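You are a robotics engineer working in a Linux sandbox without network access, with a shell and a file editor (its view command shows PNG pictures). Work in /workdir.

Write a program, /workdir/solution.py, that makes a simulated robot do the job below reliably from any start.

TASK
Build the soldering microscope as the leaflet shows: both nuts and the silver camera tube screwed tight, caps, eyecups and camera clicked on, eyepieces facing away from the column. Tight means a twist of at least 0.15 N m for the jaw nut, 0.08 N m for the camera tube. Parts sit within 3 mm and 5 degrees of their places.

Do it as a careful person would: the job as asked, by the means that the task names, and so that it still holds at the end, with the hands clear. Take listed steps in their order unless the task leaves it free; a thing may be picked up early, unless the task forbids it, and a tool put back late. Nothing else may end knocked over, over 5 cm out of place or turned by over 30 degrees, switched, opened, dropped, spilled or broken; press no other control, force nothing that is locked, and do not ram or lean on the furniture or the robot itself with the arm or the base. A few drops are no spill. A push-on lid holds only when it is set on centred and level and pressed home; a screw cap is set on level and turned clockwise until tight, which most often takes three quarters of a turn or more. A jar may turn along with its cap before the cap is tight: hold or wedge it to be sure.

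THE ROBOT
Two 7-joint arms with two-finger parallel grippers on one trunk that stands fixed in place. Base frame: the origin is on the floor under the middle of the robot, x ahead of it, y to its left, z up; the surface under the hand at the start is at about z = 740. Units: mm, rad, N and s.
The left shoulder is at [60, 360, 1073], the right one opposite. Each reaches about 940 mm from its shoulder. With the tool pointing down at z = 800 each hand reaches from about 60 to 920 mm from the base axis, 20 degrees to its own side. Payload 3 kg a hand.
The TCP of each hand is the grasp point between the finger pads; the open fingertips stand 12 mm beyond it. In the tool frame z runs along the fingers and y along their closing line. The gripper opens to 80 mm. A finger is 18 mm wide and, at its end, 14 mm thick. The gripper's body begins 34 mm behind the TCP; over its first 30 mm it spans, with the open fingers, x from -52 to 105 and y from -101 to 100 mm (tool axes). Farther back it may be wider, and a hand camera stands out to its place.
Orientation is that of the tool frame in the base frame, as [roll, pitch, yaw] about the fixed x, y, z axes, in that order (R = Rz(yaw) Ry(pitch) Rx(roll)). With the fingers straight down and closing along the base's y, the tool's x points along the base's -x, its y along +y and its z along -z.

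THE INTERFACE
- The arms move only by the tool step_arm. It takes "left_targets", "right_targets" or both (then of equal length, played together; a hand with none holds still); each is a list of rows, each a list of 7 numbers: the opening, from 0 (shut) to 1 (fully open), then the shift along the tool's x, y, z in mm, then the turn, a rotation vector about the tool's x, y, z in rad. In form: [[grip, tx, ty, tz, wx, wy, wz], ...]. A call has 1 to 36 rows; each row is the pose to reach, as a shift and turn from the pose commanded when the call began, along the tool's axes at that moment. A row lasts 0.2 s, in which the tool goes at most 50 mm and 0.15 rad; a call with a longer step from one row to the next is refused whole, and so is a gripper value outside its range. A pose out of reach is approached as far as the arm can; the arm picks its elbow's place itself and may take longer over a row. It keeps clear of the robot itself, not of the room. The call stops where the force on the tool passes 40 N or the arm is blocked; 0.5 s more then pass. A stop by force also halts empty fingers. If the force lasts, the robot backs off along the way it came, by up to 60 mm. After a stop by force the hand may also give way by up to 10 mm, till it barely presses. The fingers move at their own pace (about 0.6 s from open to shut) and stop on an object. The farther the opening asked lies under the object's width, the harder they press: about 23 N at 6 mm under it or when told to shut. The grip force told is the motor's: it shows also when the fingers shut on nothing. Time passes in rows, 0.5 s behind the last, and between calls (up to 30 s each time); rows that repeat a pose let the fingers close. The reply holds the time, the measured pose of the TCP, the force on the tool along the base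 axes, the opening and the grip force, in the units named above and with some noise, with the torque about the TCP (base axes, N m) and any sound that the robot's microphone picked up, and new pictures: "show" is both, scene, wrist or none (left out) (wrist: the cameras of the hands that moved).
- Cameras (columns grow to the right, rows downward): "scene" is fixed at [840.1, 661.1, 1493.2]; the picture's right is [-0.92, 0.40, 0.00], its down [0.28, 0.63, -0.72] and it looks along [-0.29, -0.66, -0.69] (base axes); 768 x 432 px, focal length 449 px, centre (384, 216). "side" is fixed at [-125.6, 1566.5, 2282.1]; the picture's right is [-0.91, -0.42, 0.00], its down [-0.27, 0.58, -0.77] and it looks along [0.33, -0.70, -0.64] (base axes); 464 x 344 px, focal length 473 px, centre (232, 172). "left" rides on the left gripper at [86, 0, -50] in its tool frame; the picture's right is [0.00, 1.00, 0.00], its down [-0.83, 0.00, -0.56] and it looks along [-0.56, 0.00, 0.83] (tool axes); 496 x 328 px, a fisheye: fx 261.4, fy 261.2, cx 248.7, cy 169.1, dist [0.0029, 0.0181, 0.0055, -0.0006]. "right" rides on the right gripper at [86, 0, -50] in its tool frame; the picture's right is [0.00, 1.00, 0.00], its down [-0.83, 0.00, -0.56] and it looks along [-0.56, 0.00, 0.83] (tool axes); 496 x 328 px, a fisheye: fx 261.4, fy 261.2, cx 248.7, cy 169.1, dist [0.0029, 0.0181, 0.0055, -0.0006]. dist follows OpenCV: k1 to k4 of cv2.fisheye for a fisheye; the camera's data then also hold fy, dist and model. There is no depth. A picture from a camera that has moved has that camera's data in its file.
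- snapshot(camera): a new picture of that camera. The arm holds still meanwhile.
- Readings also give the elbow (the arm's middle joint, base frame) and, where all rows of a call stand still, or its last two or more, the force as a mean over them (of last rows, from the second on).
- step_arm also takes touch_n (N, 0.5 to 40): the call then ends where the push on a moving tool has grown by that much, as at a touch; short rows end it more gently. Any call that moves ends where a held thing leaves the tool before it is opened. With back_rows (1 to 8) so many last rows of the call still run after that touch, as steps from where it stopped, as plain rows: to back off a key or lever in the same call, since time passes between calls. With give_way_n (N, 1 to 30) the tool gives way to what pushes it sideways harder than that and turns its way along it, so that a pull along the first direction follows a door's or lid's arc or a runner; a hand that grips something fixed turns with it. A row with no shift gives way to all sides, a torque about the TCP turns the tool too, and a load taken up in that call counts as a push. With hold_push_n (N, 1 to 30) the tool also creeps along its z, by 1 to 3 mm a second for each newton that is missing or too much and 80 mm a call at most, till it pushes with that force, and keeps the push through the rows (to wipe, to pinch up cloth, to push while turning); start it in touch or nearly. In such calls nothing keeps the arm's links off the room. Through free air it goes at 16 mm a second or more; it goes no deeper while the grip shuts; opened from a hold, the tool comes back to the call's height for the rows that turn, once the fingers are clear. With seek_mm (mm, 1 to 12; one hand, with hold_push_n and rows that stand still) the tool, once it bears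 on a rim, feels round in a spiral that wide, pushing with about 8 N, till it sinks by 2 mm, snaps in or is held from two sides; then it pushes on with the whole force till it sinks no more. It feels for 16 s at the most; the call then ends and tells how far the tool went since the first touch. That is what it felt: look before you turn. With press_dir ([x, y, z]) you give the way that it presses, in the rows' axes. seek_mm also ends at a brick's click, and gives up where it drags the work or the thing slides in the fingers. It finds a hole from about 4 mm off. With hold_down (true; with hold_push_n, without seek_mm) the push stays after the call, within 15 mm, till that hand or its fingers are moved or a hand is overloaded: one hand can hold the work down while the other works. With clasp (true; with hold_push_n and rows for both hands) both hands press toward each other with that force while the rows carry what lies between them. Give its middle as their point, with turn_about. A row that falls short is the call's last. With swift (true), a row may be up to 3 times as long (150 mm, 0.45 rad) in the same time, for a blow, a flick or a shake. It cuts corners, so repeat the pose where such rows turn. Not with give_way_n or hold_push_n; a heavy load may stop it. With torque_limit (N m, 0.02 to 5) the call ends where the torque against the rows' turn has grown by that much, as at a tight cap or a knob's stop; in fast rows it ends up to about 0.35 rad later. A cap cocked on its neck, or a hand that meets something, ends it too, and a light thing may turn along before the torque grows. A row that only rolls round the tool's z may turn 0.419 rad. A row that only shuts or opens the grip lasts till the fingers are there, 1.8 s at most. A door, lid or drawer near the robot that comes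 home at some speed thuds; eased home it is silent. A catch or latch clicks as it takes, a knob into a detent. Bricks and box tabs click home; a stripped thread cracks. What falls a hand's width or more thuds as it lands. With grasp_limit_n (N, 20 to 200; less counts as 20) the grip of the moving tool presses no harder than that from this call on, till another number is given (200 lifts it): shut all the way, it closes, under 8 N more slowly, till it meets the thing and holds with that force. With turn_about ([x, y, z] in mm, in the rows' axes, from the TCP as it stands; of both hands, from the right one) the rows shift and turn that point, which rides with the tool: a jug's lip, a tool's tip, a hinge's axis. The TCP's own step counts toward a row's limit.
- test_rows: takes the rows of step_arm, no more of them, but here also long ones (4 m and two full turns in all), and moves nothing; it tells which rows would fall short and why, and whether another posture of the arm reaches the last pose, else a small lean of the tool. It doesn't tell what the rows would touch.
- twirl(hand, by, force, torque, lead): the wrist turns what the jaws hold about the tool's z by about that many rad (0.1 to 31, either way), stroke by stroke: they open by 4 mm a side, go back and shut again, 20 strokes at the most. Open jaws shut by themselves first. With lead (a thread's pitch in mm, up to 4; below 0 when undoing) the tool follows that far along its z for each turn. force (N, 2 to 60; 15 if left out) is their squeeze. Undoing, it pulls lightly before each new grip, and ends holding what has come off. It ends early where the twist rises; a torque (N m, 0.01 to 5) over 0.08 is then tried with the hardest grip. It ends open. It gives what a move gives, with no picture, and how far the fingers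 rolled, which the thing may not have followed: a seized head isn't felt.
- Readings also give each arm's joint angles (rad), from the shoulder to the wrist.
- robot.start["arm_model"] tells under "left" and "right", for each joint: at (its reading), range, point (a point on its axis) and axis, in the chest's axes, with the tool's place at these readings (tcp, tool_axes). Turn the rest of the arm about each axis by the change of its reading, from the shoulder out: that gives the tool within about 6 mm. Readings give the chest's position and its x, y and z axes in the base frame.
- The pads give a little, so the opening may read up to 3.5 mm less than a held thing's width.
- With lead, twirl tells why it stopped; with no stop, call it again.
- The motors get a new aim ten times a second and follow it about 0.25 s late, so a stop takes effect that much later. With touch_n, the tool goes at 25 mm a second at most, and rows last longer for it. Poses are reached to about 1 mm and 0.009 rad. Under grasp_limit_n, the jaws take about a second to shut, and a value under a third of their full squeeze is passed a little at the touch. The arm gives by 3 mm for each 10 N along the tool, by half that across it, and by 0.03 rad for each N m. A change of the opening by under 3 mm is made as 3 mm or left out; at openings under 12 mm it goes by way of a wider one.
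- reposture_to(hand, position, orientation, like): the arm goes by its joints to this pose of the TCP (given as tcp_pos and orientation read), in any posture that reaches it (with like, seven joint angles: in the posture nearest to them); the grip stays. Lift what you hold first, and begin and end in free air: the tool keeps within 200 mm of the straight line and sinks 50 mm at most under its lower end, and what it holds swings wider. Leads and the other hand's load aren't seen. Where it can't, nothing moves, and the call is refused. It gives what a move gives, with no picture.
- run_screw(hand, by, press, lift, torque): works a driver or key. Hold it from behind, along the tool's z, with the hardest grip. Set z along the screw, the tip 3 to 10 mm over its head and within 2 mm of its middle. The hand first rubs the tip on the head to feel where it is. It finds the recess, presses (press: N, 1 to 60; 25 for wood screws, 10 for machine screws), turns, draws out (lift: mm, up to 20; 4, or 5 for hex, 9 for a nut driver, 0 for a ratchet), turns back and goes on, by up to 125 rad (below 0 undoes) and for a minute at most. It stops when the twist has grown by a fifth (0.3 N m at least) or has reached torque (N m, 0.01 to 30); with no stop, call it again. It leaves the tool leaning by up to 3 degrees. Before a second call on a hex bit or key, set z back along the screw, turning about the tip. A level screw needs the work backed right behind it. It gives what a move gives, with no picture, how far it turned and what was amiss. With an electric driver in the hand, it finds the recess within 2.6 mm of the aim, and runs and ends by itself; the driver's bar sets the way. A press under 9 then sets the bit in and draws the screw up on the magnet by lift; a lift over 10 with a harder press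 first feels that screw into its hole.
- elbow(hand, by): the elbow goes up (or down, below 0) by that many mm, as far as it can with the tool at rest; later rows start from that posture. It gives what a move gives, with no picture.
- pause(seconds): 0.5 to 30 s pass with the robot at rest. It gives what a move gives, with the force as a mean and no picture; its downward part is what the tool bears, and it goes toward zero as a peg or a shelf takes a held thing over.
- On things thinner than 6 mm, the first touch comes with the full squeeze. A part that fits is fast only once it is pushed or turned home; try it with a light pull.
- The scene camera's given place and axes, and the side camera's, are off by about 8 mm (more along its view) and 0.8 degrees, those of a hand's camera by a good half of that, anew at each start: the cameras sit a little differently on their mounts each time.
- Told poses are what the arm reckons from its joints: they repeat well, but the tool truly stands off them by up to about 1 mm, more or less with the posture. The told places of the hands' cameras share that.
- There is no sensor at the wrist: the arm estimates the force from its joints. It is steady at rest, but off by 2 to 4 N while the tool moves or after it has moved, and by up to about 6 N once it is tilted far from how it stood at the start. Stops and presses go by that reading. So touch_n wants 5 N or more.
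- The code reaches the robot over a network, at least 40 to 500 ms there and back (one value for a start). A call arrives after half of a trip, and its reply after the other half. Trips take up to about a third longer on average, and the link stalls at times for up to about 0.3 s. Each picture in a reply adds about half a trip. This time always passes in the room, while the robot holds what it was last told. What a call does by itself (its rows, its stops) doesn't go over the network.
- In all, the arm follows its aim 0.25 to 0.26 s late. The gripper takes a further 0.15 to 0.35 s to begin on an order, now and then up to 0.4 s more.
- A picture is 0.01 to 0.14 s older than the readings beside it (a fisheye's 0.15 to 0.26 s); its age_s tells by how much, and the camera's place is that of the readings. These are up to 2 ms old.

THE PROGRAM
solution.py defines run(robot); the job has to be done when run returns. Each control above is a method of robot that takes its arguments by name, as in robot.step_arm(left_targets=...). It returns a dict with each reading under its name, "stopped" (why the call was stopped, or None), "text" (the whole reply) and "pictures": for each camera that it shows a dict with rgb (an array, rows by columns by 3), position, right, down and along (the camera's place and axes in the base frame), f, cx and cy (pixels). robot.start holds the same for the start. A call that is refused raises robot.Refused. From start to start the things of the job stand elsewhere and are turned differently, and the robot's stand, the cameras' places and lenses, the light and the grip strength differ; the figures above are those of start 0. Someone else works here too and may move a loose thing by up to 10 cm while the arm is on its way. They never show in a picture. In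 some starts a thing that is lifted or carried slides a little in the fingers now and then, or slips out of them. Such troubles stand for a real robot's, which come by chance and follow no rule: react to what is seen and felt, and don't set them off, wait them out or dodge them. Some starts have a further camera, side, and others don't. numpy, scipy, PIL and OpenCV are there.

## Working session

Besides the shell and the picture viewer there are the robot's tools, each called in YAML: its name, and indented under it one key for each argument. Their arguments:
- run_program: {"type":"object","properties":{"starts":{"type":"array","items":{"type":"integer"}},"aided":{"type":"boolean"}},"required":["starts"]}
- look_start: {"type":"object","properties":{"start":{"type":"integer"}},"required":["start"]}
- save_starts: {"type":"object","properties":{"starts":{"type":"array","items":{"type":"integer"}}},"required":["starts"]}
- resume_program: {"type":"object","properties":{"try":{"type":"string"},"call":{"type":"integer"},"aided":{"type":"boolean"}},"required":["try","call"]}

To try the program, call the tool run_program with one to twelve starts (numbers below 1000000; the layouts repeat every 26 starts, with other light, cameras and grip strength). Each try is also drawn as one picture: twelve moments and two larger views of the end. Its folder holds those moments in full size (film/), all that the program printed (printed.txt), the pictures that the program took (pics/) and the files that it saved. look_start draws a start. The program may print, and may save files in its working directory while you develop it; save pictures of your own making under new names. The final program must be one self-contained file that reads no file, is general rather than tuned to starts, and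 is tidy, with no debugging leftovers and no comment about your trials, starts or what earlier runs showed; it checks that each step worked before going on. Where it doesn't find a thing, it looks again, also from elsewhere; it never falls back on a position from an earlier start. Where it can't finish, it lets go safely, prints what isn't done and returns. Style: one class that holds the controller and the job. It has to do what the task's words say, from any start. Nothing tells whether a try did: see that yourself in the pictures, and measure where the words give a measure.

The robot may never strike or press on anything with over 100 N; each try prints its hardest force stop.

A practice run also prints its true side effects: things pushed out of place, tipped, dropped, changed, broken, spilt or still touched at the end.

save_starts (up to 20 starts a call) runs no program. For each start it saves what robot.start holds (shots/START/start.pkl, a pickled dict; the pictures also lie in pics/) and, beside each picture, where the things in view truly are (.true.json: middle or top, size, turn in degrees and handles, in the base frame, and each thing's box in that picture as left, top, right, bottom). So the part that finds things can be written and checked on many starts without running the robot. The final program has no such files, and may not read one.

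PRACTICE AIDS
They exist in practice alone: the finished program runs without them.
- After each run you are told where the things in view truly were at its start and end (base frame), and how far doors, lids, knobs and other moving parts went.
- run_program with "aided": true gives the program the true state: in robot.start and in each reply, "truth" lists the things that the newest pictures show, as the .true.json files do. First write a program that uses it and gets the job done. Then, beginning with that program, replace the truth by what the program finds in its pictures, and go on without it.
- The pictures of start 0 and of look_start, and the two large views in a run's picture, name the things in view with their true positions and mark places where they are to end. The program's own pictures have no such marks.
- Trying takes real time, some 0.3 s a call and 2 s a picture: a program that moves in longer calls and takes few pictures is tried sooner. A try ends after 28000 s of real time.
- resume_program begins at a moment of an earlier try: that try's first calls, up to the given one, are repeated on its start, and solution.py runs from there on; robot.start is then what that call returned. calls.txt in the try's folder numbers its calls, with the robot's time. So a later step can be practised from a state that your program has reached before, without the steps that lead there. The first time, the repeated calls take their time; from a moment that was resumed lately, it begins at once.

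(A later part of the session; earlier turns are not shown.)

```bash
cd /workdir; cat dev/c6_fit.py dev/c7_search.py
```

```text
# ---------------------------------------------------------------- fitting shapes to pictures

VIEW_DOUBT = np.array([0.2, 0.2, 0.2, 0.0006, 0.0006, 0.0006])
MOUNT_DOUBT = np.array([6.0, 6.0, 6.0, 0.012, 0.012, 0.012])
TRIAL_MOVES = np.vstack([np.zeros(6), qmc.Halton(6, seed=0).random(1000) * 4 - 2])


def guess(shape, T, doubt, axes=None):
    """A shape at a pose, with the doubt of each shift and turn along some axes (else level ones)."""
    return SimpleNamespace(shape=shape, T=T, start=T, doubt=np.array(doubt, float), move=np.zeros(6),
                           axes=pose(*T[:3, 3]) if axes is None else axes, support=0.0, seen=0.0)


def level_doubt(shift, turn, height=0.5, tilt=1e-4):
    return [shift, shift, height, tilt, tilt, turn]


def twist_slopes(axes, points, slope):
    """How the misses change with a small shift and turn of the points along some axes."""
    local = slope @ axes[:3, :3]
    return np.c_[local, np.cross(apply(inverse(axes), points), local)]


def set_move(item, move):
    item.move = move
    item.T = rigid(item.axes @ from_twist(move) @ inverse(item.axes) @ item.start)


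def sightings(item, views, scene, reach):
    """The item's edge points in each view that shows it, searched so many pixels to each side."""
    found = []
    for k, view in enumerate(views):
        solids = placed(item.shape, item.T)
        centres = solids["T"][:, :3, 3]
        margin = np.linalg.norm(solids["half"], axis=1) / np.linalg.norm(centres - view.T[:3, 3], axis=1)
        if in_picture(view, project(view, centres), -margin[:, None] * view.focal[0]).any():
            edges = visible_edges(view, solids, scene)
            if len(edges.points) >= 5:
                find_edges(view, edges, reach)
                found.append((k, edges, apply(inverse(item.T), edges.points)))
    return found


def coarse_fit(item, views, scene):
    """Tries moves all over the item's range of doubt, improves the best few and keeps the best."""
    radius = np.linalg.norm(apply(inverse(item.axes) @ item.T, item.shape["T"][:, :3, 3]), axis=1).max() + 15
    span = np.linalg.norm(item.doubt[:3]) + radius * np.linalg.norm(item.doubt[3:])
    nearest = min(np.linalg.norm(view.T[:3, 3] - item.axes[:3, 3]) for view in views)
    reach = int(np.clip(2 * span * views[0].focal[0] / nearest, 4, 26))
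    rows = [np.c_[twist_slopes(item.axes, e.points, edge_slopes(views[k], e, e.points)) * item.doubt,
                  e.trust, e.offset, e.strength ** 2 / (e.strength ** 2 + 1)]
            for k, e, _ in sightings(item, views, scene, reach)]
    if not rows:
        return
    rows = np.vstack(rows).astype(np.float32)
    rows = rows[::1 + len(rows) // 450]
    slopes, trust, (offsets, clear) = rows[:, :6], rows[:, 6], np.split(rows[:, 7:], 2, 1)

    def judge(moves, width):
        misses = offsets - (moves.astype(np.float32) @ slopes.T)[..., None]
        agreement = clear / (1 + (misses / width) ** 2)
        return agreement.max(2) @ trust * (1 - 0.008 * dot(moves, moves)), misses, agreement

    moves = TRIAL_MOVES[np.r_[0, np.argsort(-judge(TRIAL_MOVES, 1 + reach / 10)[0])[:20]]]
    for width in np.geomspace(1 + reach / 8, 1, 9):
        _, misses, agreement = judge(moves, width)
        best = agreement.argmax(2)[..., None]
        weights = np.take_along_axis(agreement, best, 2) ** 2 * trust[:, None] / width ** 2
        pull = (weights * np.take_along_axis(misses, best, 2))[..., 0] @ slopes - moves
        moves = moves + np.linalg.solve(slopes.T @ (weights * slopes) + np.eye(6), pull[..., None])[..., 0]
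    set_move(item, moves[judge(moves, 1.0)[0].argmax()] * item.doubt)


def fine_fit(items, views, scene, widths=(2.0, 0.9), calibrate=False):
    """Moves the items till their edges lie on those in the views, and notes how well they do.

    Each view may be a little off. When calibrating, so may each camera's mount: these errors
    are returned.
    """
    doubt = np.concatenate([np.tile(MOUNT_DOUBT if calibrate else VIEW_DOUBT, 2),
                            np.tile(VIEW_DOUBT, len(views)), *[item.doubt for item in items]])
    state = np.zeros((2 + len(views) + len(items), 6))
    state[2 + len(views):] = [item.move for item in items]
    moved = [SimpleNamespace(**vars(view)) for view in views]
    for width in widths:
        seen = [sightings(item, moved, join(scene, *[placed(o.shape, o.T) for o in items if o is not item]),
                          int(2 * width + 1)) for item in items]
        for _ in range(4):
            normal, pull = np.diag(doubt ** -2), -state.ravel() / doubt ** 2
            for i, item in enumerate(items):
                total, item.seen = 0.0, 0.0
                for k, edges, own in seen[i]:
                    points = apply(item.T, own)
                    miss, weight = match_edges(moved[k], edges, points, width)
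                    slope = edge_slopes(moved[k], edges, points)
                    by_camera = -twist_slopes(moved[k].T, points, slope)
                    J = np.c_[by_camera, by_camera, twist_slopes(item.axes, points, slope)]
                    blocks = np.array([HANDS.index(views[k].hand), 2 + k, 2 + len(views) + i])
                    at = (6 * blocks[:, None] + np.arange(6)).ravel()
                    normal[np.ix_(at, at)] += J.T @ (J * weight[:, None]) / width ** 2
                    pull[at] += J.T @ (weight * miss) / width ** 2
                    total, item.seen = total + weight.sum(), item.seen + edges.trust.sum()
                item.support = total / (item.seen + 3)
            spread_left = np.linalg.inv(normal)
            state += (spread_left @ pull).reshape(-1, 6)
            for k, view in enumerate(views):
                moved[k].T = view.T @ from_twist(state[HANDS.index(view.hand)] + state[2 + k])
            for i, item in enumerate(items, 2 + len(views)):
                set_move(item, state[i].copy())
                item.error = np.sqrt(np.diag(spread_left)[6 * i:6 * i + 6])
    return dict(zip(HANDS, state[:2]))


def fit(shape, T, doubt, views, scene, axes=None):
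    item = guess(shape, T, doubt, axes)
    coarse_fit(item, views, scene)
    fine_fit([item], views, scene)
    return item


def evidence(item):
    """How much speaks for a fit: both the share and the amount of its edges that show."""
    return item.support * np.sqrt(item.seen)


def credit(item, views, scene):
    """How far to believe a fit, from 0 to 1: the views have to show enough of it, and its colours."""
    solids, votes = placed(item.shape, item.T), [np.ones(4)]
    for view in views:
        corners, eye = project(view, surface_points(solids, 15)), view.T[:3, 3]
        runs = np.linspace(corners.min(0) - 25, corners.max(0) + 25, 40).T
        pixels = np.stack(np.meshgrid(*runs), -1).reshape(-1, 2)
        pixels, others = pixels[in_picture(view, pixels)], join(scene, view.blockers)
        if len(pixels) > 100:
            behind, unknown, far = shade(others, eye, pixel_rays(view, pixels))
            colour, vague, depth = shade(join(solids, others), eye, pixel_rays(view, pixels))
            error, change = np.log((sample(view.image, pixels) + 1) / behind), np.log(colour / behind)
            around, telling = (depth == far) & ~unknown, (dot(change, change) > 0.3) & ~vague & ~unknown
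            if around.any():
                error -= np.median(error[around], 0)
                votes.append((dot(error, change) > 0.5 * dot(change, change))[telling])
    return min(np.concatenate(votes).mean() / 0.65, 1) ** 2 * min(item.seen / 70, 1)


def leaning_fit(item, views, scene):
    """The best fit near a level one for a shape that is propped up on something."""
    middle, fits = apply(item.T, item.shape["T"][:, :3, 3].mean(0)), []
    for rise, pitch, roll in product((4, 13), (-0.25, 0, 0.25), (-0.25, 0, 0.25)):
        axes = pose(*middle + rise * UP)
        T = axes @ pose(pitch=pitch, roll=roll) @ pose(*-middle) @ item.T
        fits.append(fit(item.shape, T, [5, 5, 4, 0.09, 0.09, 0.1], views, scene, axes))
    return max(fits, key=evidence)


def information(view, solids, others, axes):
    """How firmly a view would fix the shifts and turns of the solids along some axes."""
    edges = visible_edges(view, solids, others, 6.0)
    J = twist_slopes(axes, edges.points, edge_slopes(view, edges, edges.points))
    return J.T @ (J * edges.trust[:, None]) * 20 / (edges.trust.sum() + 20)


# ---------------------------------------------------------------- searching the bench

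# The share of a shape's edges that has to show: to be worth a closer look, to count as seen where
# it is expected, and to count as found.
HINT, FAINT, CLEAR = 0.17, 0.25, 0.38

SEARCH_ORDER = (("column", "head", "arm", "holder", "board"),
                ("sleeve", "eyepiece", "ring", "camera", "lens", "cup", "cap", "nut"), ("jaw", "tube"))


def bench_grid(bounds, cell):
    x, y = np.meshgrid(np.arange(*bounds[:2], cell), np.arange(*bounds[2:], cell), indexing="ij")
    return np.stack([x, y, np.full(x.shape, TABLE_Z)], -1).astype(np.float32)


def search_image(view):
    """The picture's logarithm, with a fourth layer that is 1 where the hand is not in the way."""
    if not hasattr(view, "layers"):
        rows, columns = view.image.shape[:2]
        pixels = np.stack(np.meshgrid(np.arange(2, columns, 4), np.arange(2, rows, 4)), -1)
        free = cast(view.blockers, view.T[:3, 3], pixel_rays(view, pixels.reshape(-1, 2)))[1] < 0
        free = ndimage.binary_erosion(free.reshape(pixels.shape[:2]), iterations=3, border_value=1)
        view.layers = np.dstack([cv2.GaussianBlur(np.log(view.image + 25), (0, 0), 0.9),
                                 cv2.resize(free.astype(np.float32), (columns, rows))])
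    return view.layers


def edge_map(views, grid):
    """Over a level grid, the edges that the views agree on: complex numbers at twice their angle."""
    total, count = np.zeros(grid.shape[:2], np.complex64), np.zeros(grid.shape[:2], np.float32)
    for view in views:
        near = np.linalg.norm(grid[..., :2] - view.T[:2, 3], axis=-1) < 1.3 * (view.T[2, 3] - TABLE_Z)
        if near.any():
            part = np.ix_(near.any(1), near.any(0))
            pixels = project(view, grid[part])
            flat = sample(search_image(view), pixels)
            seen = near[part] & in_picture(view, pixels, 5) & (flat[..., 3] > 0.9)
            slope = cv2.Sobel(flat, -1, 0, 1)[..., :3] + 1j * cv2.Sobel(flat, -1, 1, 0)[..., :3]
            total[part] += seen * (slope ** 2).sum(-1) / ((abs(slope) ** 2).sum(-1) + 0.35)
            count[part] += seen
    return total / (count + 0.7)


def outline(shape):
    """The level edges that a shape on the bench shows from all round: points, angles and weights."""
    found = []
    for bearing in np.arange(0.3, 2 * PI, PI / 3):
        camera = pose(0, 0, TABLE_Z, bearing, -0.5) @ pose(z=470, roll=PI)
        blank = {"rgb": np.zeros((500, 500, 3)), "f": 330, "cx": 250, "cy": 250}
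        found.append(visible_edges(make_view(blank, camera), placed(shape, pose(z=TABLE_Z)), BENCH, 2.0))
    points, tangents, trust = (np.concatenate([getattr(e, name) for e in found])
                               for name in ("points", "tangents", "trust"))
    heights = np.round((points[:, 2] - TABLE_Z) / 4).astype(int).clip(0)
    trust = trust * (abs(tangents[:, 2]) < 0.6) * (heights < 55)
    shares = np.bincount(heights, trust) / trust.sum()
    keep = (trust > 0) & np.isin(heights, np.argsort(-shares)[:6]) & (shares[heights] > 0.03)
    normals = np.arctan2(tangents[:, 1], tangents[:, 0]) + PI / 2
    return points[keep, :2], 4 * heights[keep], normals[keep], trust[keep] / trust[keep].sum()


def likely_poses(shape, turns, views, bounds, maps, count, scene, floor=0):
    """The free places on a floor that high over the bench where the edges look most like the shape's."""
    points, heights, normals, weights = outline(shape)
    heights = heights + floor
    middle = (points.min(0) + points.max(0)) / 2
    radius = np.linalg.norm(points - middle, axis=1).max()
    cell = 2.5 if radius < 50 else 5.0
    grid, half = bench_grid(bounds, cell), int(radius / cell) + 2
    for height in set(heights):
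        if (height, cell) not in maps:
            maps[height, cell] = edge_map(views, grid + np.float32([0, 0, height]))
    steps = int(np.ceil(2 * PI / turns * radius / (1.6 * cell))) if turns else 1
    best, best_yaw = np.zeros(grid.shape[:2]), np.zeros(grid.shape[:2])
    for yaw in np.arange(steps) * 2 * PI / max(turns, 1) / steps:
        cells = np.round((points - middle) @ pose(yaw=yaw)[:2, :2].T / cell).astype(int) + half
        score = 0
        for height in set(heights):
            kernel, level = np.zeros((2 * half + 1,) * 2, np.complex64), heights == height
            np.add.at(kernel, tuple(cells[level].T), weights[level] * np.exp(2j * (normals[level] + yaw)))
            for part in (np.real, np.imag):
                score = score + cv2.filter2D(part(maps[height, cell]), -1, part(kernel),
                                             borderType=cv2.BORDER_CONSTANT)
        best_yaw[score > best], best = yaw, np.maximum(best, score)
    grid = grid + floor * UP
    best *= (distances(scene, grid + 8 * UP) > 6) & (distances(scene, grid - 5 * UP) < 0)
    peaks = np.argwhere((best == ndimage.maximum_filter(best, int(radius / cell) + 3)) & (best > 0.08))
    peaks = sorted(map(tuple, peaks), key=lambda peak: -best[peak])[:count]
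    return [pose(*grid[peak], best_yaw[peak]) @ pose(*-middle) for peak in peaks if best[peak] > 0.35 * best.max()]


def best_views(views, point, count):
    """The views that have a point nearest and in sight."""
    def remoteness(view):
        pixel = project(view, point)[None]
        hidden = not in_picture(view, pixel[0], 10) or sample(search_image(view), pixel)[0, 3] < 0.5
        return np.linalg.norm(point - view.T[:3, 3]) + 1000 * hidden
    return sorted(views, key=remoteness)[:count]


def bench_corner(views):
    """The pose of the bench's near right corner, from the two long straight edges that meet there."""
    grid = bench_grid((120, 1000, -850, 500), 2.5)
    edges = edge_map(views, grid)
    lines = []
    for yaw in np.arange(-10, 10.1, 0.5) * DEG:
        spot = np.round(apply(pose(yaw=-yaw), grid)[..., :2] / 2.5).astype(int) + 600
        along = np.real(edges * np.exp(-2j * yaw))
        near = np.bincount(spot[..., 0].ravel(), (along * (grid[..., 0] < 600)).ravel())
        ahead = (spot[..., 0] > near.argmax()) & (grid[..., 1] < -440)
        right = np.bincount(spot[..., 1].ravel(), (-along * ahead).ravel())
        near, right = (ndimage.gaussian_filter1d(sums, 1.0) for sums in (near, right))
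        lines.append((near.max() + right.max(), yaw, near.argmax(), right.argmax()))
    _, yaw, x, y = max(lines)
    return pose(yaw=yaw) @ pose(2.5 * (x - 600), 2.5 * (y - 600), TABLE_Z)
```

```bash
cd /workdir; cat dev/j1_core.py dev/j2_see.py
```

```text
# ---------------------------------------------------------------- the controller and the job

class MicroscopeBuilder:
    """Drives the two arms and builds the microscope. A step that goes wrong raises RuntimeError."""

    def __init__(self, robot):
        self.robot = robot
        self.now, self.sounds = dict(robot.start), []
        self.arms, self.aim, self.opening, self.mount = {}, {}, {}, {}
        for hand in HANDS:
            arm = read_arm(robot.start["arm_model"][hand], robot.start["chest position"])
            arm.pedestal = solid("unknown", 90, 600, 1170, pose(*arm.point[0][:2]))
            arm.side = np.sign(arm.point[0][1])
            self.arms[hand] = arm
            self.aim[hand] = self.tool(hand)
            self.opening[hand] = FULLY_OPEN
            self.mount[hand] = inverse(self.tool(hand)) @ camera_pose(robot.start["pictures"][hand])
        self.held, self.stance = dict.fromkeys(HANDS), dict.fromkeys(HANDS)
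        self.things, self.built, self.hints, self.lost = [], {}, {kind: [] for kind in KIT}, set()
        self.room, self.bounds = UNSEEN_ROOM, None
        self.chance = np.random.default_rng(0)

    # ------------------------------------------------------------ readings and plain moves

    def call(self, control, **options):
        try:
            reply = getattr(self.robot, control)(**options)
        except self.robot.Refused as refusal:
            raise RuntimeError(f"{control} was refused: {refusal}") from refusal
        self.now.update(reply)
        self.sounds += [line for line in reply["text"].splitlines() if line.startswith("heard")]
        return reply

    def tool(self, hand):
        return pose(*self.now[hand + "_tcp_pos"], *self.now[hand + "_orientation"][::-1])

    def joints(self, hand):
        return np.array(self.now[hand + "_joint angles"], float)

    def glide(self, hand, goal=None, opening=None, step=40.0, rest=0, **options):
        """Sets the fingers, then moves the tool straight by so many mm a row. Tells whether it got there.

        Only a move that feels its way may stop short.
        """
        goal = self.aim[hand] if goal is None else goal
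        wait = opening is not None
        if wait:
            self.opening[hand] = float(np.clip(opening, 0, FULLY_OPEN))
        while True:
            way = to_twist(inverse(self.aim[hand]) @ goal)
            turn = 0.06 if "torque_limit" in options else 0.41 if abs(way[:5]).max() < 1e-6 else 0.12
            count = max(1, int(np.ceil(max(np.linalg.norm(way[:3]) / step, np.linalg.norm(way[3:]) / turn))))
            shares = np.minimum(np.arange(1 - wait, count + rest + 1) / count, 1)
            rows = [[self.opening[hand] / FULLY_OPEN, *(way * share).tolist()] for share in shares[:36]]
            reply = self.call("step_arm", **{hand + "_targets": rows}, **options)
            self.aim[hand] = rigid(self.aim[hand] @ from_twist(rows[-1][1:]))
            too_far = "out of reach" in reply["text"]
            short = reply["stopped"] or too_far
            if short or "hold_push_n" in options:
                self.aim[hand] = self.tool(hand)
            if "left the tool" in reply["text"]:
                self.check_hold(hand)
            elif too_far or short and not options.keys() & {"touch_n", "hold_push_n", "torque_limit"}:
                raise RuntimeError(f"the {hand} hand stopped short: {reply['stopped'] or 'out of reach'}")
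            elif short or len(shares) <= 36:
                return not short
            wait = False

    def look(self, hand, goal=None):
        """Moves there and takes a picture with that hand's camera."""
        self.glide(hand, goal, rest=2, show="wrist")
        picture = self.now["pictures"].get(hand) or self.call("snapshot", camera=hand)["pictures"][hand]
        tool = self.tool(hand)
        view = make_view(picture, tool @ self.mount[hand], hand,
                         placed(hand_solids(self.now[hand + "_grip_width"]), tool))
        view.tool = tool
        return view

    # ------------------------------------------------------------ moves through the room

    def scene(self, *without):
        """The solids of the room and of all things that are not in a hand."""
        skip = [*without, *self.held.values()]
        return join(self.room, *[solids_of(t) for t in self.things if not any(t is s for s in skip)])

    def obstacles(self, hand):
        """The scene, the other arm, and the space in which parts that are missing may stand."""
        other = other_hand(hand)
        centres, load = arm_balls(self.arms[other], self.joints(other))[0][0], self.held[other]
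        return join(self.scene(), self.arms[other].pedestal, solid("unknown", 115, -110, 15, self.tool(other)),
                    placed(SHAPES[load.kind], self.tool(other) @ load.in_hand) if load else join(),
                    *[solid("unknown", 0.9 * r, -r, r, pose(*c)) for c, r in zip(centres, BALL_RADII)],
                    *[layer(tops(ready_shape(kind)).max()) for kind in GRIPS if self.missing(kind)])

    def riding_points(self, hand):
        """Points on the hand and on what it holds, in the tool frame."""
        points = list(hand_points(self.now[hand + "_grip_width"]))
        if self.held[hand]:
            points.append(apply(self.held[hand].in_hand, surface_points(SHAPES[self.held[hand].kind], 14)))
        return np.vstack(points)

    def posture(self, hand, T, scene, near=None, pull=0.03):
        """The cost and the joint angles of the best posture at a tool pose."""
        arm = self.arms[hand]
        Q = arm_postures(arm, T)
        if not len(Q):
            return np.inf, None
        near = self.joints(hand) if near is None else near
        costs = posture_costs(arm, Q) + pull * ((Q - near) ** 2).sum(1)
        best = np.argsort(costs)[:60]
        gaps = link_clearance(arm, Q[best], scene)[0]
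        costs = np.where(gaps > 5, costs[best] + (np.maximum(55 - gaps, 0) / 30) ** 2, np.inf)
        return costs.min(), Q[best[costs.argmin()]]

    def lifted_postures(self, hand, q, scene):
        """Postures like this one, with the tool higher up and drawn in."""
        arm = self.arms[hand]
        T, found = arm_links(arm, q)[2][0], []
        inward = np.r_[unit(arm.point[0][:2] - T[:2, 3]), 0]
        for height in (900, 990, 1080, 1170, 1260):
            for draw in (0, 50, 120) if height > T[2, 3] + 30 else ():
                cost, lifted = self.posture(hand, shifted(T, inward * draw + UP * (height - T[2, 3])), scene, q, 1.0)
                if cost < 5:
                    found.append(lifted)
                    break
        return found

    def stray_postures(self, hand, start, goal, scene, count):
        """Postures somewhere between two others, with the tool at chance places over the bench."""
        arm, found = self.arms[hand], []
        for share in self.chance.random(count):
            near = start + share * (goal - start)
            T = pose(yaw=self.chance.normal(0, 0.4)) @ arm_links(arm, near)[2][0]
            T[:3, 3] = self.chance.uniform((250, -400, 950), (700, 400, 1330))
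            cost, q = self.posture(hand, T, scene, near, 0.3)
            if cost < 6:
                found.append(q)
        return found

    def nearby_postures(self, hand, q, scene, count):
        """Postures like this one, with the tool at chance places round about."""
        T = arm_links(self.arms[hand], q)[2][0]
        shifts = np.c_[self.chance.normal(0, 70, (count, 2)), self.chance.uniform(0, 150, count)]
        found = [self.posture(hand, shifted(T, shift), scene, q, 1.0) for shift in shifts]
        return [near for cost, near in found if cost < 6]

    def route(self, hand, goal):
        """Postures by which the arm gets to the goal posture, clear of everything."""
        arm, points, start = self.arms[hand], self.riding_points(hand), self.joints(hand)
        scene = self.obstacles(hand)

        def gaps(Q):
            links, tools = link_clearance(arm, Q, scene)
            return np.minimum(links, carried_clearance(points, tools, join(scene, arm.pedestal))), tools[:, :3, 3]

        def clear(a, b):
            along, path = gaps(np.linspace(a, b, 3 + int(abs(b - a).max() / 0.05)))
            wanted = np.minimum(*[along[end] - 3 + 0.25 * np.linalg.norm(path - path[end], axis=1) for end in (0, -1)])
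            return (along >= np.minimum(wanted, 28)).all()

        if clear(start, goal):
            return [goal]
        nodes, tried = [start, goal], {(0, 1): False}
        more = self.lifted_postures(hand, start, scene) + self.lifted_postures(hand, goal, scene)
        for _ in range(6):
            nodes += [q for q in more if gaps(q)[0][0] > 18]
            lengths = np.linalg.norm(np.array(nodes)[:, None] - nodes, axis=2) + 0.3
            while True:
                for (i, j), is_clear in tried.items():
                    if not is_clear:
                        lengths[i, j] = lengths[j, i] = 0
                way = shortest_way(lengths)
                untried = [leg for leg in map(tuple, map(sorted, zip(way, way[1:]))) if leg not in tried]
                if not untried:
                    break
                tried[untried[0]] = clear(*[nodes[k] for k in untried[0]])
            if way:
                return [nodes[k] for k in way[1:]]
            more = (self.stray_postures(hand, start, goal, scene, 16)
                    + self.nearby_postures(hand, start, scene, 8) + self.nearby_postures(hand, goal, scene, 8))
        raise RuntimeError(f"no clear way for the {hand} arm")

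    def swing(self, hand, q, T, splits=3):
        """Moves an arm by its joints. With a load a long move may be refused, and is then halved."""
        angles = Rotation.from_matrix(T[:3, :3]).as_euler("xyz")
        try:
            reply = self.call("reposture_to", hand=hand, position=T[:3, 3].tolist(),
                              orientation=angles.tolist(), like=q.tolist())
        except RuntimeError:
            if not splits:
                return self.glide(hand, T)
            middle = (self.joints(hand) + q) / 2
            self.swing(hand, middle, arm_links(self.arms[hand], middle)[2][0], splits - 1)
            return self.swing(hand, q, T, splits - 1)
        self.aim[hand] = self.tool(hand) if reply["stopped"] else T
        if reply["stopped"]:
            raise RuntimeError(f"the {hand} arm was stopped: {reply['stopped']}")

    def travel(self, hand, T, q=None):
        """Takes the tool to a pose in free air, round whatever is in the way."""
        arm = self.arms[hand]
        if q is None:
            cost, q = self.posture(hand, T, self.obstacles(hand))
            if cost == np.inf:
                raise RuntimeError(f"the {hand} arm cannot reach there")
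        for via in self.route(hand, q):
            self.stance[hand] = None
            for leg in straight_legs(arm, self.joints(hand), via):
                self.swing(hand, leg, T if leg is q else arm_links(arm, leg)[2][0])

    def park(self, hand):
        T = parking_pose(self.arms[hand])
        if np.linalg.norm(self.tool(hand)[:3, 3] - T[:3, 3]) > 20:
            self.travel(hand, T)

    def make_way(self, hand):
        """Parks the other hand, unless it holds something out."""
        if not self.held[other_hand(hand)]:
            self.park(other_hand(hand))

    def reach_for(self, stance):
        """Takes a hand to where its straight way to a grasp begins."""
        hand = stance.hand
        self.make_way(hand)
        self.travel(hand, stance.high, stance.q)
        self.stance[hand] = stance
        if not self.held[hand]:
            self.opening[hand] = opening_for(stance.grip)

    def back_off(self, hand):
        """Draws a hand back along that straight way."""
        stance = self.stance[hand]
        way = unit(stance.way)
        left = (stance.high[:3, 3] - self.aim[hand][:3, 3]) @ way
        if left > 20:
            self.glide(hand, shifted(self.aim[hand], 15 * way), step=5)
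        if left > 3:
            self.glide(hand, shifted(self.aim[hand], (stance.high[:3, 3] - self.aim[hand][:3, 3]) @ way * way))

    # ------------------------------------------------------------ finding things

    def look_from(self, hand, point, bearing, slant, distance):
        """A picture of a point from the nearest clear place in that direction, if there is one."""
        self.make_way(hand)
        scene, points = self.obstacles(hand), self.riding_points(hand)
        back = -apply(pose(yaw=bearing, pitch=-slant), [0, 0, -1.0])
        for further in range(0, 240, 30):
            T = aimed_tool(self.mount[hand], point + back * (distance + further), bearing, slant)
            if carried_clearance(points, T[None], join(scene, self.arms[hand].pedestal))[0] > 30:
                cost, q = self.posture(hand, T, scene)
                if cost < 2.5:
                    self.travel(hand, T, q)
                    return [self.look(hand)]
        return []

    def overview(self, stray=0.0):
        """Pictures from high up that cover the bench, from places that stray so far from the usual."""
        views = []
        for hand in HANDS:
            side = self.arms[hand].side
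            for x, y, bearing, slant in OVERVIEW:
                eye = np.r_[[x, y * side] + self.chance.uniform(-stray, stray, 2), 1130]
                views += self.look_from(hand, eye, bearing * side * DEG, slant * DEG, 0)
        return views

    def look_about(self, point):
        """Close pictures of a place from several sides."""
        views = []
        for hand in sorted(HANDS, key=lambda hand: np.linalg.norm(self.arms[hand].point[0] - point)):
            ahead = np.arctan2(*(point - self.arms[hand].point[0])[1::-1])
            for turn, slant in ((-1.1, 0.5), (0, 0.15), (0, 0.7), (1.1, 0.5)) if len(views) < 3 else ():
                views += self.look_from(hand, point, ahead + turn, slant, 200)
        return views

    def calibrate(self, base, views):
        """Corrects each camera's mount, and the views, by how the base plate looks in them."""
        item = guess(SHAPES["base"], base.T, level_doubt(6, 0.04, 0.7))
        errors = fine_fit([item], views, self.scene(base), (5, 3, 1.5, 0.9), calibrate=True)
        base.T = item.T
        for hand in HANDS:
            self.mount[hand] = self.mount[hand] @ from_twist(errors[hand])
        for view in views:
            view.T = view.tool @ self.mount[view.hand]

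    def missing(self, kind):
        return KIT[kind].count - sum(thing.kind == kind for thing in self.things)

    def add(self, kind, T):
        """A thing has a support once it is built on. One that only sits there has a way to be lifted,
        and one that has fallen a direction that points down."""
        thing = SimpleNamespace(kind=kind, T=T, found_at=T[:3, 3], support=None, lift=None, fast=False, down=None)
        self.things.append(thing)
        return thing

    def forget(self, thing, place):
        """Takes a thing for missing, and notes where to look for it: at that place and where it lay."""
        self.things = [other for other in self.things if other is not thing]
        self.hints[thing.kind] = [np.r_[spot[:2], TABLE_Z] for spot in (place, thing.found_at)]
        self.lost.add(thing.kind)

    def racks(self, kind):
        return [thing for thing in self.things if thing.kind == KIT[kind].rack]

    def find_base(self, views):
        """The base is found before the cameras are calibrated, so each trial fit calibrates them."""
        trials = []
        for T in likely_poses(SHAPES["base"], 1, views, self.bounds, {}, 3, self.room):
            for yaw in (0, PI):
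                trials.append(guess(SHAPES["base"], T @ pose(yaw=yaw), level_doubt(6, 0.04, 0.7)))
                fine_fit(trials[-1:], best_views(views, T[:3, 3], 8), BENCH, (4, 2, 1), calibrate=True)
        best = max(trials, key=lambda item: item.support, default=None)
        if best is None or best.support < FAINT:
            raise RuntimeError("the base is not found")
        return self.add("base", best.T)

    def candidates(self, kind, way, views, bounds, maps, count, floor=0):
        """Fits of a part that lies in a way at the likeliest places, each with the support for a
        pose that looks alike."""
        scene = self.scene(*self.racks(kind)) if way.rack else self.scene()
        doubt = level_doubt(4, 0.1 if way.turns else 1e-4, *((1.5, 0.04) if way.down else ()))
        doubt = [4, 15, 0.5, 1e-4, 0.02, 0.02] if kind == "leaflet" else doubt
        for T in likely_poses(way.shape, way.turns, views, bounds, maps, count, scene, floor):
            near = best_views(views, T[:3, 3] + 10 * UP, 6)
            poses = [T @ pose(yaw=2 * PI * k / way.alike) for k in range(max(1, way.alike // max(way.turns, 1)))]
            *rivals, best = sorted((fit(way.shape, turned, doubt, near, scene, turned) for turned in poses),
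                                   key=lambda item: item.support)
            best.kind, best.way, best.down, best.views = kind, way, way.down, near
            best.rank, best.rival = best.support, rivals[-1].support if rivals else 0.0
            yield best

    def lost_candidates(self, kind, views, bounds, maps):
        """Fits of a part that may have fallen over, off its rack, onto the base or against something."""
        items, scene = [], self.scene(*self.racks(kind))
        for down, floor in product([None, *FALLS[kind][0]], (0, PLATE_TOP)):
            items += self.candidates(kind, lie(kind, down), views, bounds, maps, 2 if floor else 4, floor)
        for item in items:
            halves = [placed(SHAPES[kind], item.way.rest), SHAPES[item.way.rack]] if item.way.rack else []
            for half, other in zip(halves, halves[::-1]):
                if fit(half, item.T, level_doubt(1, 0.02), item.views, join(scene, placed(other, item.T))).support < FAINT:
                    item.support = 0.0
        for item in sorted(items, key=lambda item: evidence(item) * credit(item, item.views, scene))[-3:]:
            if HINT < item.support < 0.55 and not item.way.rack:
                leaning = leaning_fit(item, item.views, self.scene())
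                if evidence(leaning) > 1.2 * evidence(item):
                    item.T, item.support, item.seen, item.down = leaning.T, leaning.support, leaning.seen, item.down or FOOT
        for item in items:
            item.support *= credit(item, item.views, scene)
            item.rank, item.rival = item.support * item.seen ** 0.25, 1.0
        items.sort(key=lambda item: evidence(item) * (0.95 if item.down else 1))
        return [item for k, item in enumerate(items)
                if not any(np.linalg.norm(better.T[:2, 3] - item.T[:2, 3]) < 12 for better in items[k + 1:])]

    def find(self, kinds, views, place=None):
        """Adds the missing things of these kinds that the views show clearly on the bench, all over
        it or round a place, and notes where others may lie."""
        bounds, maps, items, hints = np.array(self.bounds), {}, [], {kind: [] for kind in kinds}
        if place is not None:
            bounds = np.clip(np.repeat(place[:2], 2) + [-160, 160, -160, 160], bounds[[0, 0, 2, 2]], bounds[[1, 1, 3, 3]])
        for kind in filter(self.missing, kinds):
            items += (self.lost_candidates(kind, views, bounds, maps) if kind in self.lost
                      else self.candidates(kind, lie(kind), views, bounds, maps, 4 + 3 * KIT[kind].count))
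        for item in sorted(items, key=lambda item: -item.rank):
            kind, spot = item.kind, np.r_[item.T[:2, 3], TABLE_Z]
            others = [thing for thing in self.things if thing.kind != item.way.rack]
            points = apply(item.T, surface_points(item.shape[item.shape["drawn"]], 10))
            solids = join(*[solids_of(thing) for thing in others if thing.kind != "leaflet" or kind not in self.lost])
            if (not self.missing(kind) or distances(solids, points).min() < (-7 if item.down else -4)
                    or kind in self.lost and distances(solids, points.mean(0)) < 0):
                continue
            close = place is not None and np.linalg.norm(spot - place) < 40
            if item.support > CLEAR and (close or kind == "leaflet" or item.rival < 0.85 * item.support):
                if kind in self.lost and hints[kind]:
                    continue
                self.things = others
                self.add(kind, item.T @ item.way.rest).down = item.down
                if item.way.rack:
                    self.add(item.way.rack, item.T)
            elif (item.support > (HINT if place is None else FAINT) and not close
                  and all(np.linalg.norm(spot - hint) > 30 for hint in hints[kind])):
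                hints[kind].append(spot)
        for kind in kinds:
            self.hints[kind] = hints[kind][:3] + self.hints[kind]

    def search(self, kind):
        """Looks for the missing parts of a kind: where they may lie, and then all over the bench."""
        visited = []
        for _ in range(16):
            if not self.missing(kind):
                self.hints[kind] = []
                return
            self.hints[kind] = [hint for hint in self.hints[kind]
                                if all(np.linalg.norm(hint - place) > 25 for place in visited)]
            place = self.hints[kind].pop(0) if self.hints[kind] else None
            visited = [] if place is None else [*visited, place]
            views = self.overview(40) if place is None else self.look_about(place)
            if views:
                self.find([kind], views, place)
        raise LookupError(f"a {kind} is not found")

    def account_for_parts(self):
        for kinds in SEARCH_ORDER:
            for kind in kinds:
                self.search(kind)

    def survey(self):
        """Finds the bench, the base and the parts, and calibrates the hand cameras on the way."""
        views = self.overview(0 if self.bounds is None else 40)
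        corner = bench_corner(views)
        x, y = corner[:2, 3]
        self.bounds = (x + 12, x + 650, y + 15, y + 1180)
        self.room, self.things = join(BENCH, placed(SURROUNDINGS, corner)), []
        base = self.built["base"] = self.find_base(views)
        self.calibrate(base, views)
        self.find(SEARCH_ORDER[0], views)
        self.find(["leaflet"], views)
        for hand in HANDS[::-1]:
            for bearing, slant in CALIBRATION:
                views += self.look_from(hand, apply(base.T, [10, 0, 25]),
                                        bearing * self.arms[hand].side * DEG, slant * DEG, 200)
        self.calibrate(base, views)
        for kinds in SEARCH_ORDER:
            self.find(kinds, views)
```

```bash
cd /workdir; cat dev/j3_plan.py dev/j6_job.py
```

```text
    # ------------------------------------------------------------ choosing a grasp

    def stances(self, hand, grip, poses, way, scene, shape=join()):
        """The cheapest of the part's poses for a hand with that grip, which comes and goes by a way.

        The part's shape is given where it may itself be in the way of the open hand.
        """
        body, fingers = hand_points(opening_for(grip))
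        best = SimpleNamespace(cost=np.inf)
        for T in poses:
            tool = T @ grip.T
            lowest = min(apply(tool, body)[:, 2].min(), apply(tool, fingers)[:, 2].min())
            if tool[2, 2] > 0.3 or lowest < TABLE_Z or not len(arm_postures(self.arms[hand], tool, 0.1)):
                continue
            path = np.array([shifted(tool, way * share) for share in (0, 0.07, 0.2, 0.45, 0.7, 1)])
            scene_now = join(scene, self.arms[hand].pedestal, placed(shape, T))
            body_gap = carried_clearance(body, path, scene_now).min()
            finger_gap = carried_clearance(fingers, path[:4], scene_now).min()
            cost = (max(22 - body_gap, 0) ** 2 / 150 + max(5 - finger_gap, 0) ** 2 / 15
                    + 0.75 * angle_between(way, -tool[:3, 2]) ** 2)
            if body_gap < 2.5 or finger_gap < 0.5 or cost > best.cost:
                continue
            low_cost, low = self.posture(hand, tool, scene, pull=0.02)
            if cost + low_cost < best.cost:
                high_cost, high = self.posture(hand, path[-1], scene, low, 1.0)
                cost += max(low_cost, (low_cost + high_cost) / 2)
                if cost < best.cost:
                    best = SimpleNamespace(cost=cost, hand=hand, grip=grip, T=T, way=way, high=path[-1], q=high)
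        return best

    def best_stance(self, options, poses, way, scene):
        """The cheapest hand and grip for a part that stays where it is."""
        return min((self.stances(hand, grip, poses, way, scene) for grip in options for hand in HANDS),
                   key=lambda stance: stance.cost)

    def plan(self, things, goals, way, away=(), most=MOST_AWKWARD, enough=0.0):
        """The cheapest choice of a thing, a hand and a grip to take it to one of the goal poses, or
        one that is cheap enough, if there is one with some other things out of the way."""
        best = SimpleNamespace(cost=most, thing=None)
        for slant, thing in product((None, SLANTED_LIFT), things):
            scene = self.scene(thing, *away)
            lift = slant if slant is not None else HOVER * UP if thing.lift is None else thing.lift
            if slant is not None and (best.thing or thing.lift is not None or not lifts_clear(thing, lift, scene)):
                continue
            shape = SHAPES[thing.kind] if thing.down else join()
            for grip in sorted(grips_for(thing), key=lambda grip: grip.cost + grip.tilt ** 2):
                starts = grasp_poses(thing, grip.skew)
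                for hand in HANDS if max(grip.cost + 0.4, enough) < best.cost else ():
                    take = self.stances(hand, grip, starts, lift, scene, shape)
                    if grip.cost + take.cost < best.cost:
                        put = self.stances(hand, grip, goals, way, scene, shape)
                        cost = grip.cost + take.cost + put.cost
                        if cost < best.cost:
                            best = SimpleNamespace(cost=cost, thing=thing, take=take, put=put, meeting=None)
        return best if best.thing else None

    def meeting(self, take, put, turn):
        """Stances in free air, each from its own side, in which a part passes from hand to hand."""
        scene, found = self.scene(), []
        places = self.chance.uniform((380, -130, 950), (620, 130, 1250), (600, 3))
        for place, spin in zip(places, Rotation.random(len(places), self.chance).as_matrix()):
            poses = frame(spin.T, place), frame(spin.T, place) @ turn
            ways = [-MEETING_WAY * (T @ stance.grip.T)[:3, 2] for T, stance in zip(poses, (take, put))]
            if all(unit(way)[1] * self.arms[stance.hand].side > 0.45 for way, stance in zip(ways, (take, put))):
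                found.append([self.stances(stance.hand, stance.grip, [T], way, scene)
                              for T, way, stance in zip(poses, ways, (take, put))])
        return min((pair for pair in found if pair[0].cost + pair[1].cost < 4),
                   key=lambda pair: pair[0].cost + pair[1].cost, default=None)

    def plan_hand_over(self, thing, goals, away=()):
        """A plan in which one hand takes a part and the other puts it at one of the goal poses."""
        def options(grips, poses):
            found = [self.stances(hand, grip, poses, HOVER * UP, scene, SHAPES[thing.kind])
                     for grip, hand in product(grips, HANDS) if not grip.skew]
            return [stance for stance in found if stance.cost < MOST_AWKWARD]

        scene = self.scene(thing, *away)
        takes = options(grips_for(thing), grasp_poses(thing))
        pairs = product(takes, options(grips_for(thing), goals) if takes else [])
        for take, put in sorted(pairs, key=lambda pair: sum(stance.cost + stance.grip.cost for stance in pair)):
            for turn in symmetries(thing.kind)[::1 if KIT[thing.kind].turns else 6] if take.hand != put.hand else ():
                if hands_clear(take.grip, put.grip, turn) and hands_clear(put.grip, take.grip, inverse(turn)):
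                    meeting = self.meeting(take, put, turn)
                    if meeting:
                        return SimpleNamespace(cost=take.cost + put.cost, thing=thing, take=take, put=put, meeting=meeting)

    def roomy_places(self, thing):
        """The places on the bench where a hand has most room, also once the microscope stands."""
        grid = bench_grid((self.bounds[0] + 45, 760, -400, 400), 15).reshape(-1, 3)
        scene = join(self.scene(thing)[1:], *microscope(self.built["base"].T))
        room = np.minimum(distances(scene, grid + 5 * UP) + 65,
                          distances(scene[tops(scene) > TABLE_Z + 36], grid + 36 * UP)).clip(0, 140)
        far = np.linalg.norm(grid - thing.T[:3, 3], axis=1)
        room -= 0.1 * abs(grid[:, 0] - 560) + 0.03 * far + 100 * (far < 100)
        for _ in range(5):
            place = grid[room.argmax()]
            room[np.linalg.norm(grid - place, axis=1) < 70] = -1e3
            yield place

    def rests(self, thing, down):
        """For each roomy place the part as it might lie there, in each turn for which there is room."""
        way, scene = lie(thing.kind, down), self.scene(thing)[1:]
        for place in self.roomy_places(thing):
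            rests = [SimpleNamespace(kind=thing.kind, T=pose(*place, yaw) @ way.rest, lift=None, down=down)
                     for yaw in (np.arange(0, 2 * PI / way.turns, PI / 4) if way.turns else [0])]
            yield [there for there in rests if distances(scene, surface_points(solids_of(there), 15)).min() > 20]

    def upright_rests(self, thing):
        """The same for the part upright. The head and the board can only go back on their racks."""
        if thing.kind not in ("head", "board"):
            return self.rests(thing, FOOT if KIT[thing.kind].rack else None)
        return [[SimpleNamespace(kind=thing.kind, T=rack.T @ KIT[thing.kind].rest, lift=None, down=None)]
                for rack in self.racks(thing.kind) if thing.down]

    def plan_aside(self, thing, away=(), goals=None, way=None):
        """A plan that stands a part at a roomy place, from where it can go on to the goals.

        Where one hand cannot turn a fallen part so far, it is passed to the other.
        """
        upright = []
        for rests in self.upright_rests(thing):
            poses = [T for there in rests if goals is None or self.plan([there], goals, way, [thing], enough=5)
                     for T in grasp_poses(there)]
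            plan = poses and thing.down != TOP and self.plan(
                [thing], [each for T in poses for each in landings(thing, T)], HOVER * UP, away, MOST_AWKWARD + 3)
            if plan:
                return plan
            upright += poses
        return self.plan_hand_over(thing, upright, away) if thing.down and upright else None

    def plan_shift(self, thing, away=()):
        """A plan that takes a fallen part as it lies to a roomy place, in a chance turn."""
        for rests in filter(None, self.rests(thing, thing.down)):
            plan = self.plan([thing], grasp_poses(self.chance.choice(rests)), HOVER * UP, away, MOST_AWKWARD + 3)
            if plan:
                return plan

    def loose(self, kind=None):
        return [thing for thing in self.things
                if thing.kind in GRIPS and thing.support is None and kind in (None, thing.kind)]

    def set_aside(self, thing, goals=None, way=None, keep=()):
        """Moves a part to a roomy place, or else the neighbour that is in the way of it."""
        def gap(other):
            return distances(solids_of(other), thing.T[:3, 3])

        def plan_without(away):
            if thing.down in (None, FOOT):
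                return self.plan_aside(thing, away, goals, way) or thing.down and self.plan_shift(thing, away)
            return self.plan_shift(thing, away)

        keep = [thing, *keep]
        neighbours = sorted((other for other in self.loose() if other.kind not in ("head", "board")
                             and gap(other) < 170 and not any(other is kept for kept in keep)),
                            key=lambda other: (other.kind == "column", gap(other)))
        plan = plan_without([])
        if plan:
            return self.carry(plan)
        for count, neighbour in enumerate(neighbours, 1):
            if goals and self.plan([thing], goals, way, neighbours[:count]) or plan_without(neighbours[:count]):
                return self.set_aside(neighbour, keep=keep)
        raise RuntimeError(f"no hand can get at the {thing.kind}")

    def cost_by_then(self, thing, step):
        """How awkward a loose part will be to take at its step, if the microscope is near it by then."""
        before = STEPS[:STEPS.index(step)]
        grown = join(*microscope(self.built["base"].T)[:len(before) + 1])
        if KIT[thing.kind].rack or distances(grown, thing.T[:3, 3]) > 220:
            return 0.0
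        gone = [other for earlier in before for other in self.loose(earlier.kind)]
        scene, cost = join(self.scene(thing, *gone), grown), np.inf
        for grip, hand in product(GRIPS[thing.kind], HANDS):
            if cost > 3:
                stance = self.stances(hand, grip, grasp_poses(thing, grip.skew), HOVER * UP, scene)
                cost = min(cost, grip.cost + stance.cost)
        return cost

    def make_room(self):
        """Sets aside the parts that will be hard to take once the microscope has grown."""
        for step in STEPS:
            self.account_for_parts()
            for thing in self.loose(step.kind):
                cost = self.cost_by_then(thing, step)
                plan = cost > 3 and self.plan_aside(thing)
                if plan and plan.cost < cost - 1:
                    self.carry(plan)

    # ------------------------------------------------------------ the job

    def recover(self):
        """Brings the hands into free air, and puts back what they hold."""
        for hand in HANDS:
            thing, stance = self.held[hand], self.stance[hand]
            if thing and not self.holds(hand):
                self.held[hand] = None
                self.forget(thing, self.tool(hand)[:3, 3])
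            if stance:
                if not self.held[hand] and self.opening[hand] < opening_for(stance.grip):
                    self.glide(hand, opening=opening_for(stance.grip))
                self.back_off(hand)
        for thing in filter(None, list(self.held.values())):
            self.set_down(thing.origin)

    def persist(self, action, *arguments):
        """Tries an action again and again, each time from a safe state."""
        for tries_left in range(5, -1, -1):
            try:
                self.recover()
                return action(*arguments)
            except RuntimeError as trouble:
                self.note("TROUBLE", trouble)
                if not tries_left:
                    raise

    def prepare(self, step):
        """A plan for a step. Till there is one, the part or its neighbours are set aside."""
        for _ in range(6):
            self.account_for_parts()
            goal = self.built[step.support].T @ step.seat
            goals, axis = [goal @ turn for turn in symmetries(step.kind)], goal[:3, 2]
            things = self.loose(step.kind)
            things = ([thing for thing in things if thing.lift is not None]
                      or [thing for thing in things if thing.down] or things)
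            plan = things[0].down not in (None, FOOT) and self.plan_aside(things[0])
            if plan:
                self.carry(plan)
                continue
            for hover in (50, 27):
                plan = self.plan(things, goals, axis * (step.lead + hover))
                if plan:
                    return plan
            self.set_aside(things[0], goals, axis * (step.lead + hover))
        raise RuntimeError(f"no hand can bring the {step.name} to its place")

    def do(self, step):
        if step.name not in self.built:
            if step.kind in ("holder", "column", "arm", "head"):
                self.make_room()
            plan = self.prepare(step)
            self.pick(plan)
            self.put(plan, step)
        thing = self.built[step.name]
        if step.thread and not thing.fast:
            self.screw(step)
        if step is STEPS[-1]:
            self.locate_head(next(hand for hand in HANDS if self.stance[hand]))
        if step.kind == "tube" or step is STEPS[-1]:
            self.straighten_head()

    def rest(self):
        for hand in HANDS:
            self.park(hand)

    def let_go(self, hand):
        """Sets what a hand holds down on whatever is under it."""
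        self.glide(hand, shifted(self.aim[hand], UP * (TABLE_Z - self.aim[hand][2, 3])), step=5, touch_n=8)
        self.glide(hand, opening=FULLY_OPEN)
        self.glide(hand, shifted(self.aim[hand], HOVER * UP))

    def build(self):
        done = 0
        try:
            self.persist(self.survey)
            for step in STEPS:
                self.persist(self.do, step)
                done += 1
        except (RuntimeError, LookupError) as trouble:
            print(f"Stopped, as {trouble}. Not done: {', '.join(step.name for step in STEPS[done:])}.")
        try:
            self.persist(self.rest)
        except RuntimeError as trouble:
            print(f"The arms are not parked, as {trouble}.")
            for hand in filter(self.held.get, HANDS):
                with suppress(RuntimeError):
                    self.let_go(hand)


def run(robot):
    MicroscopeBuilder(robot).build()
```

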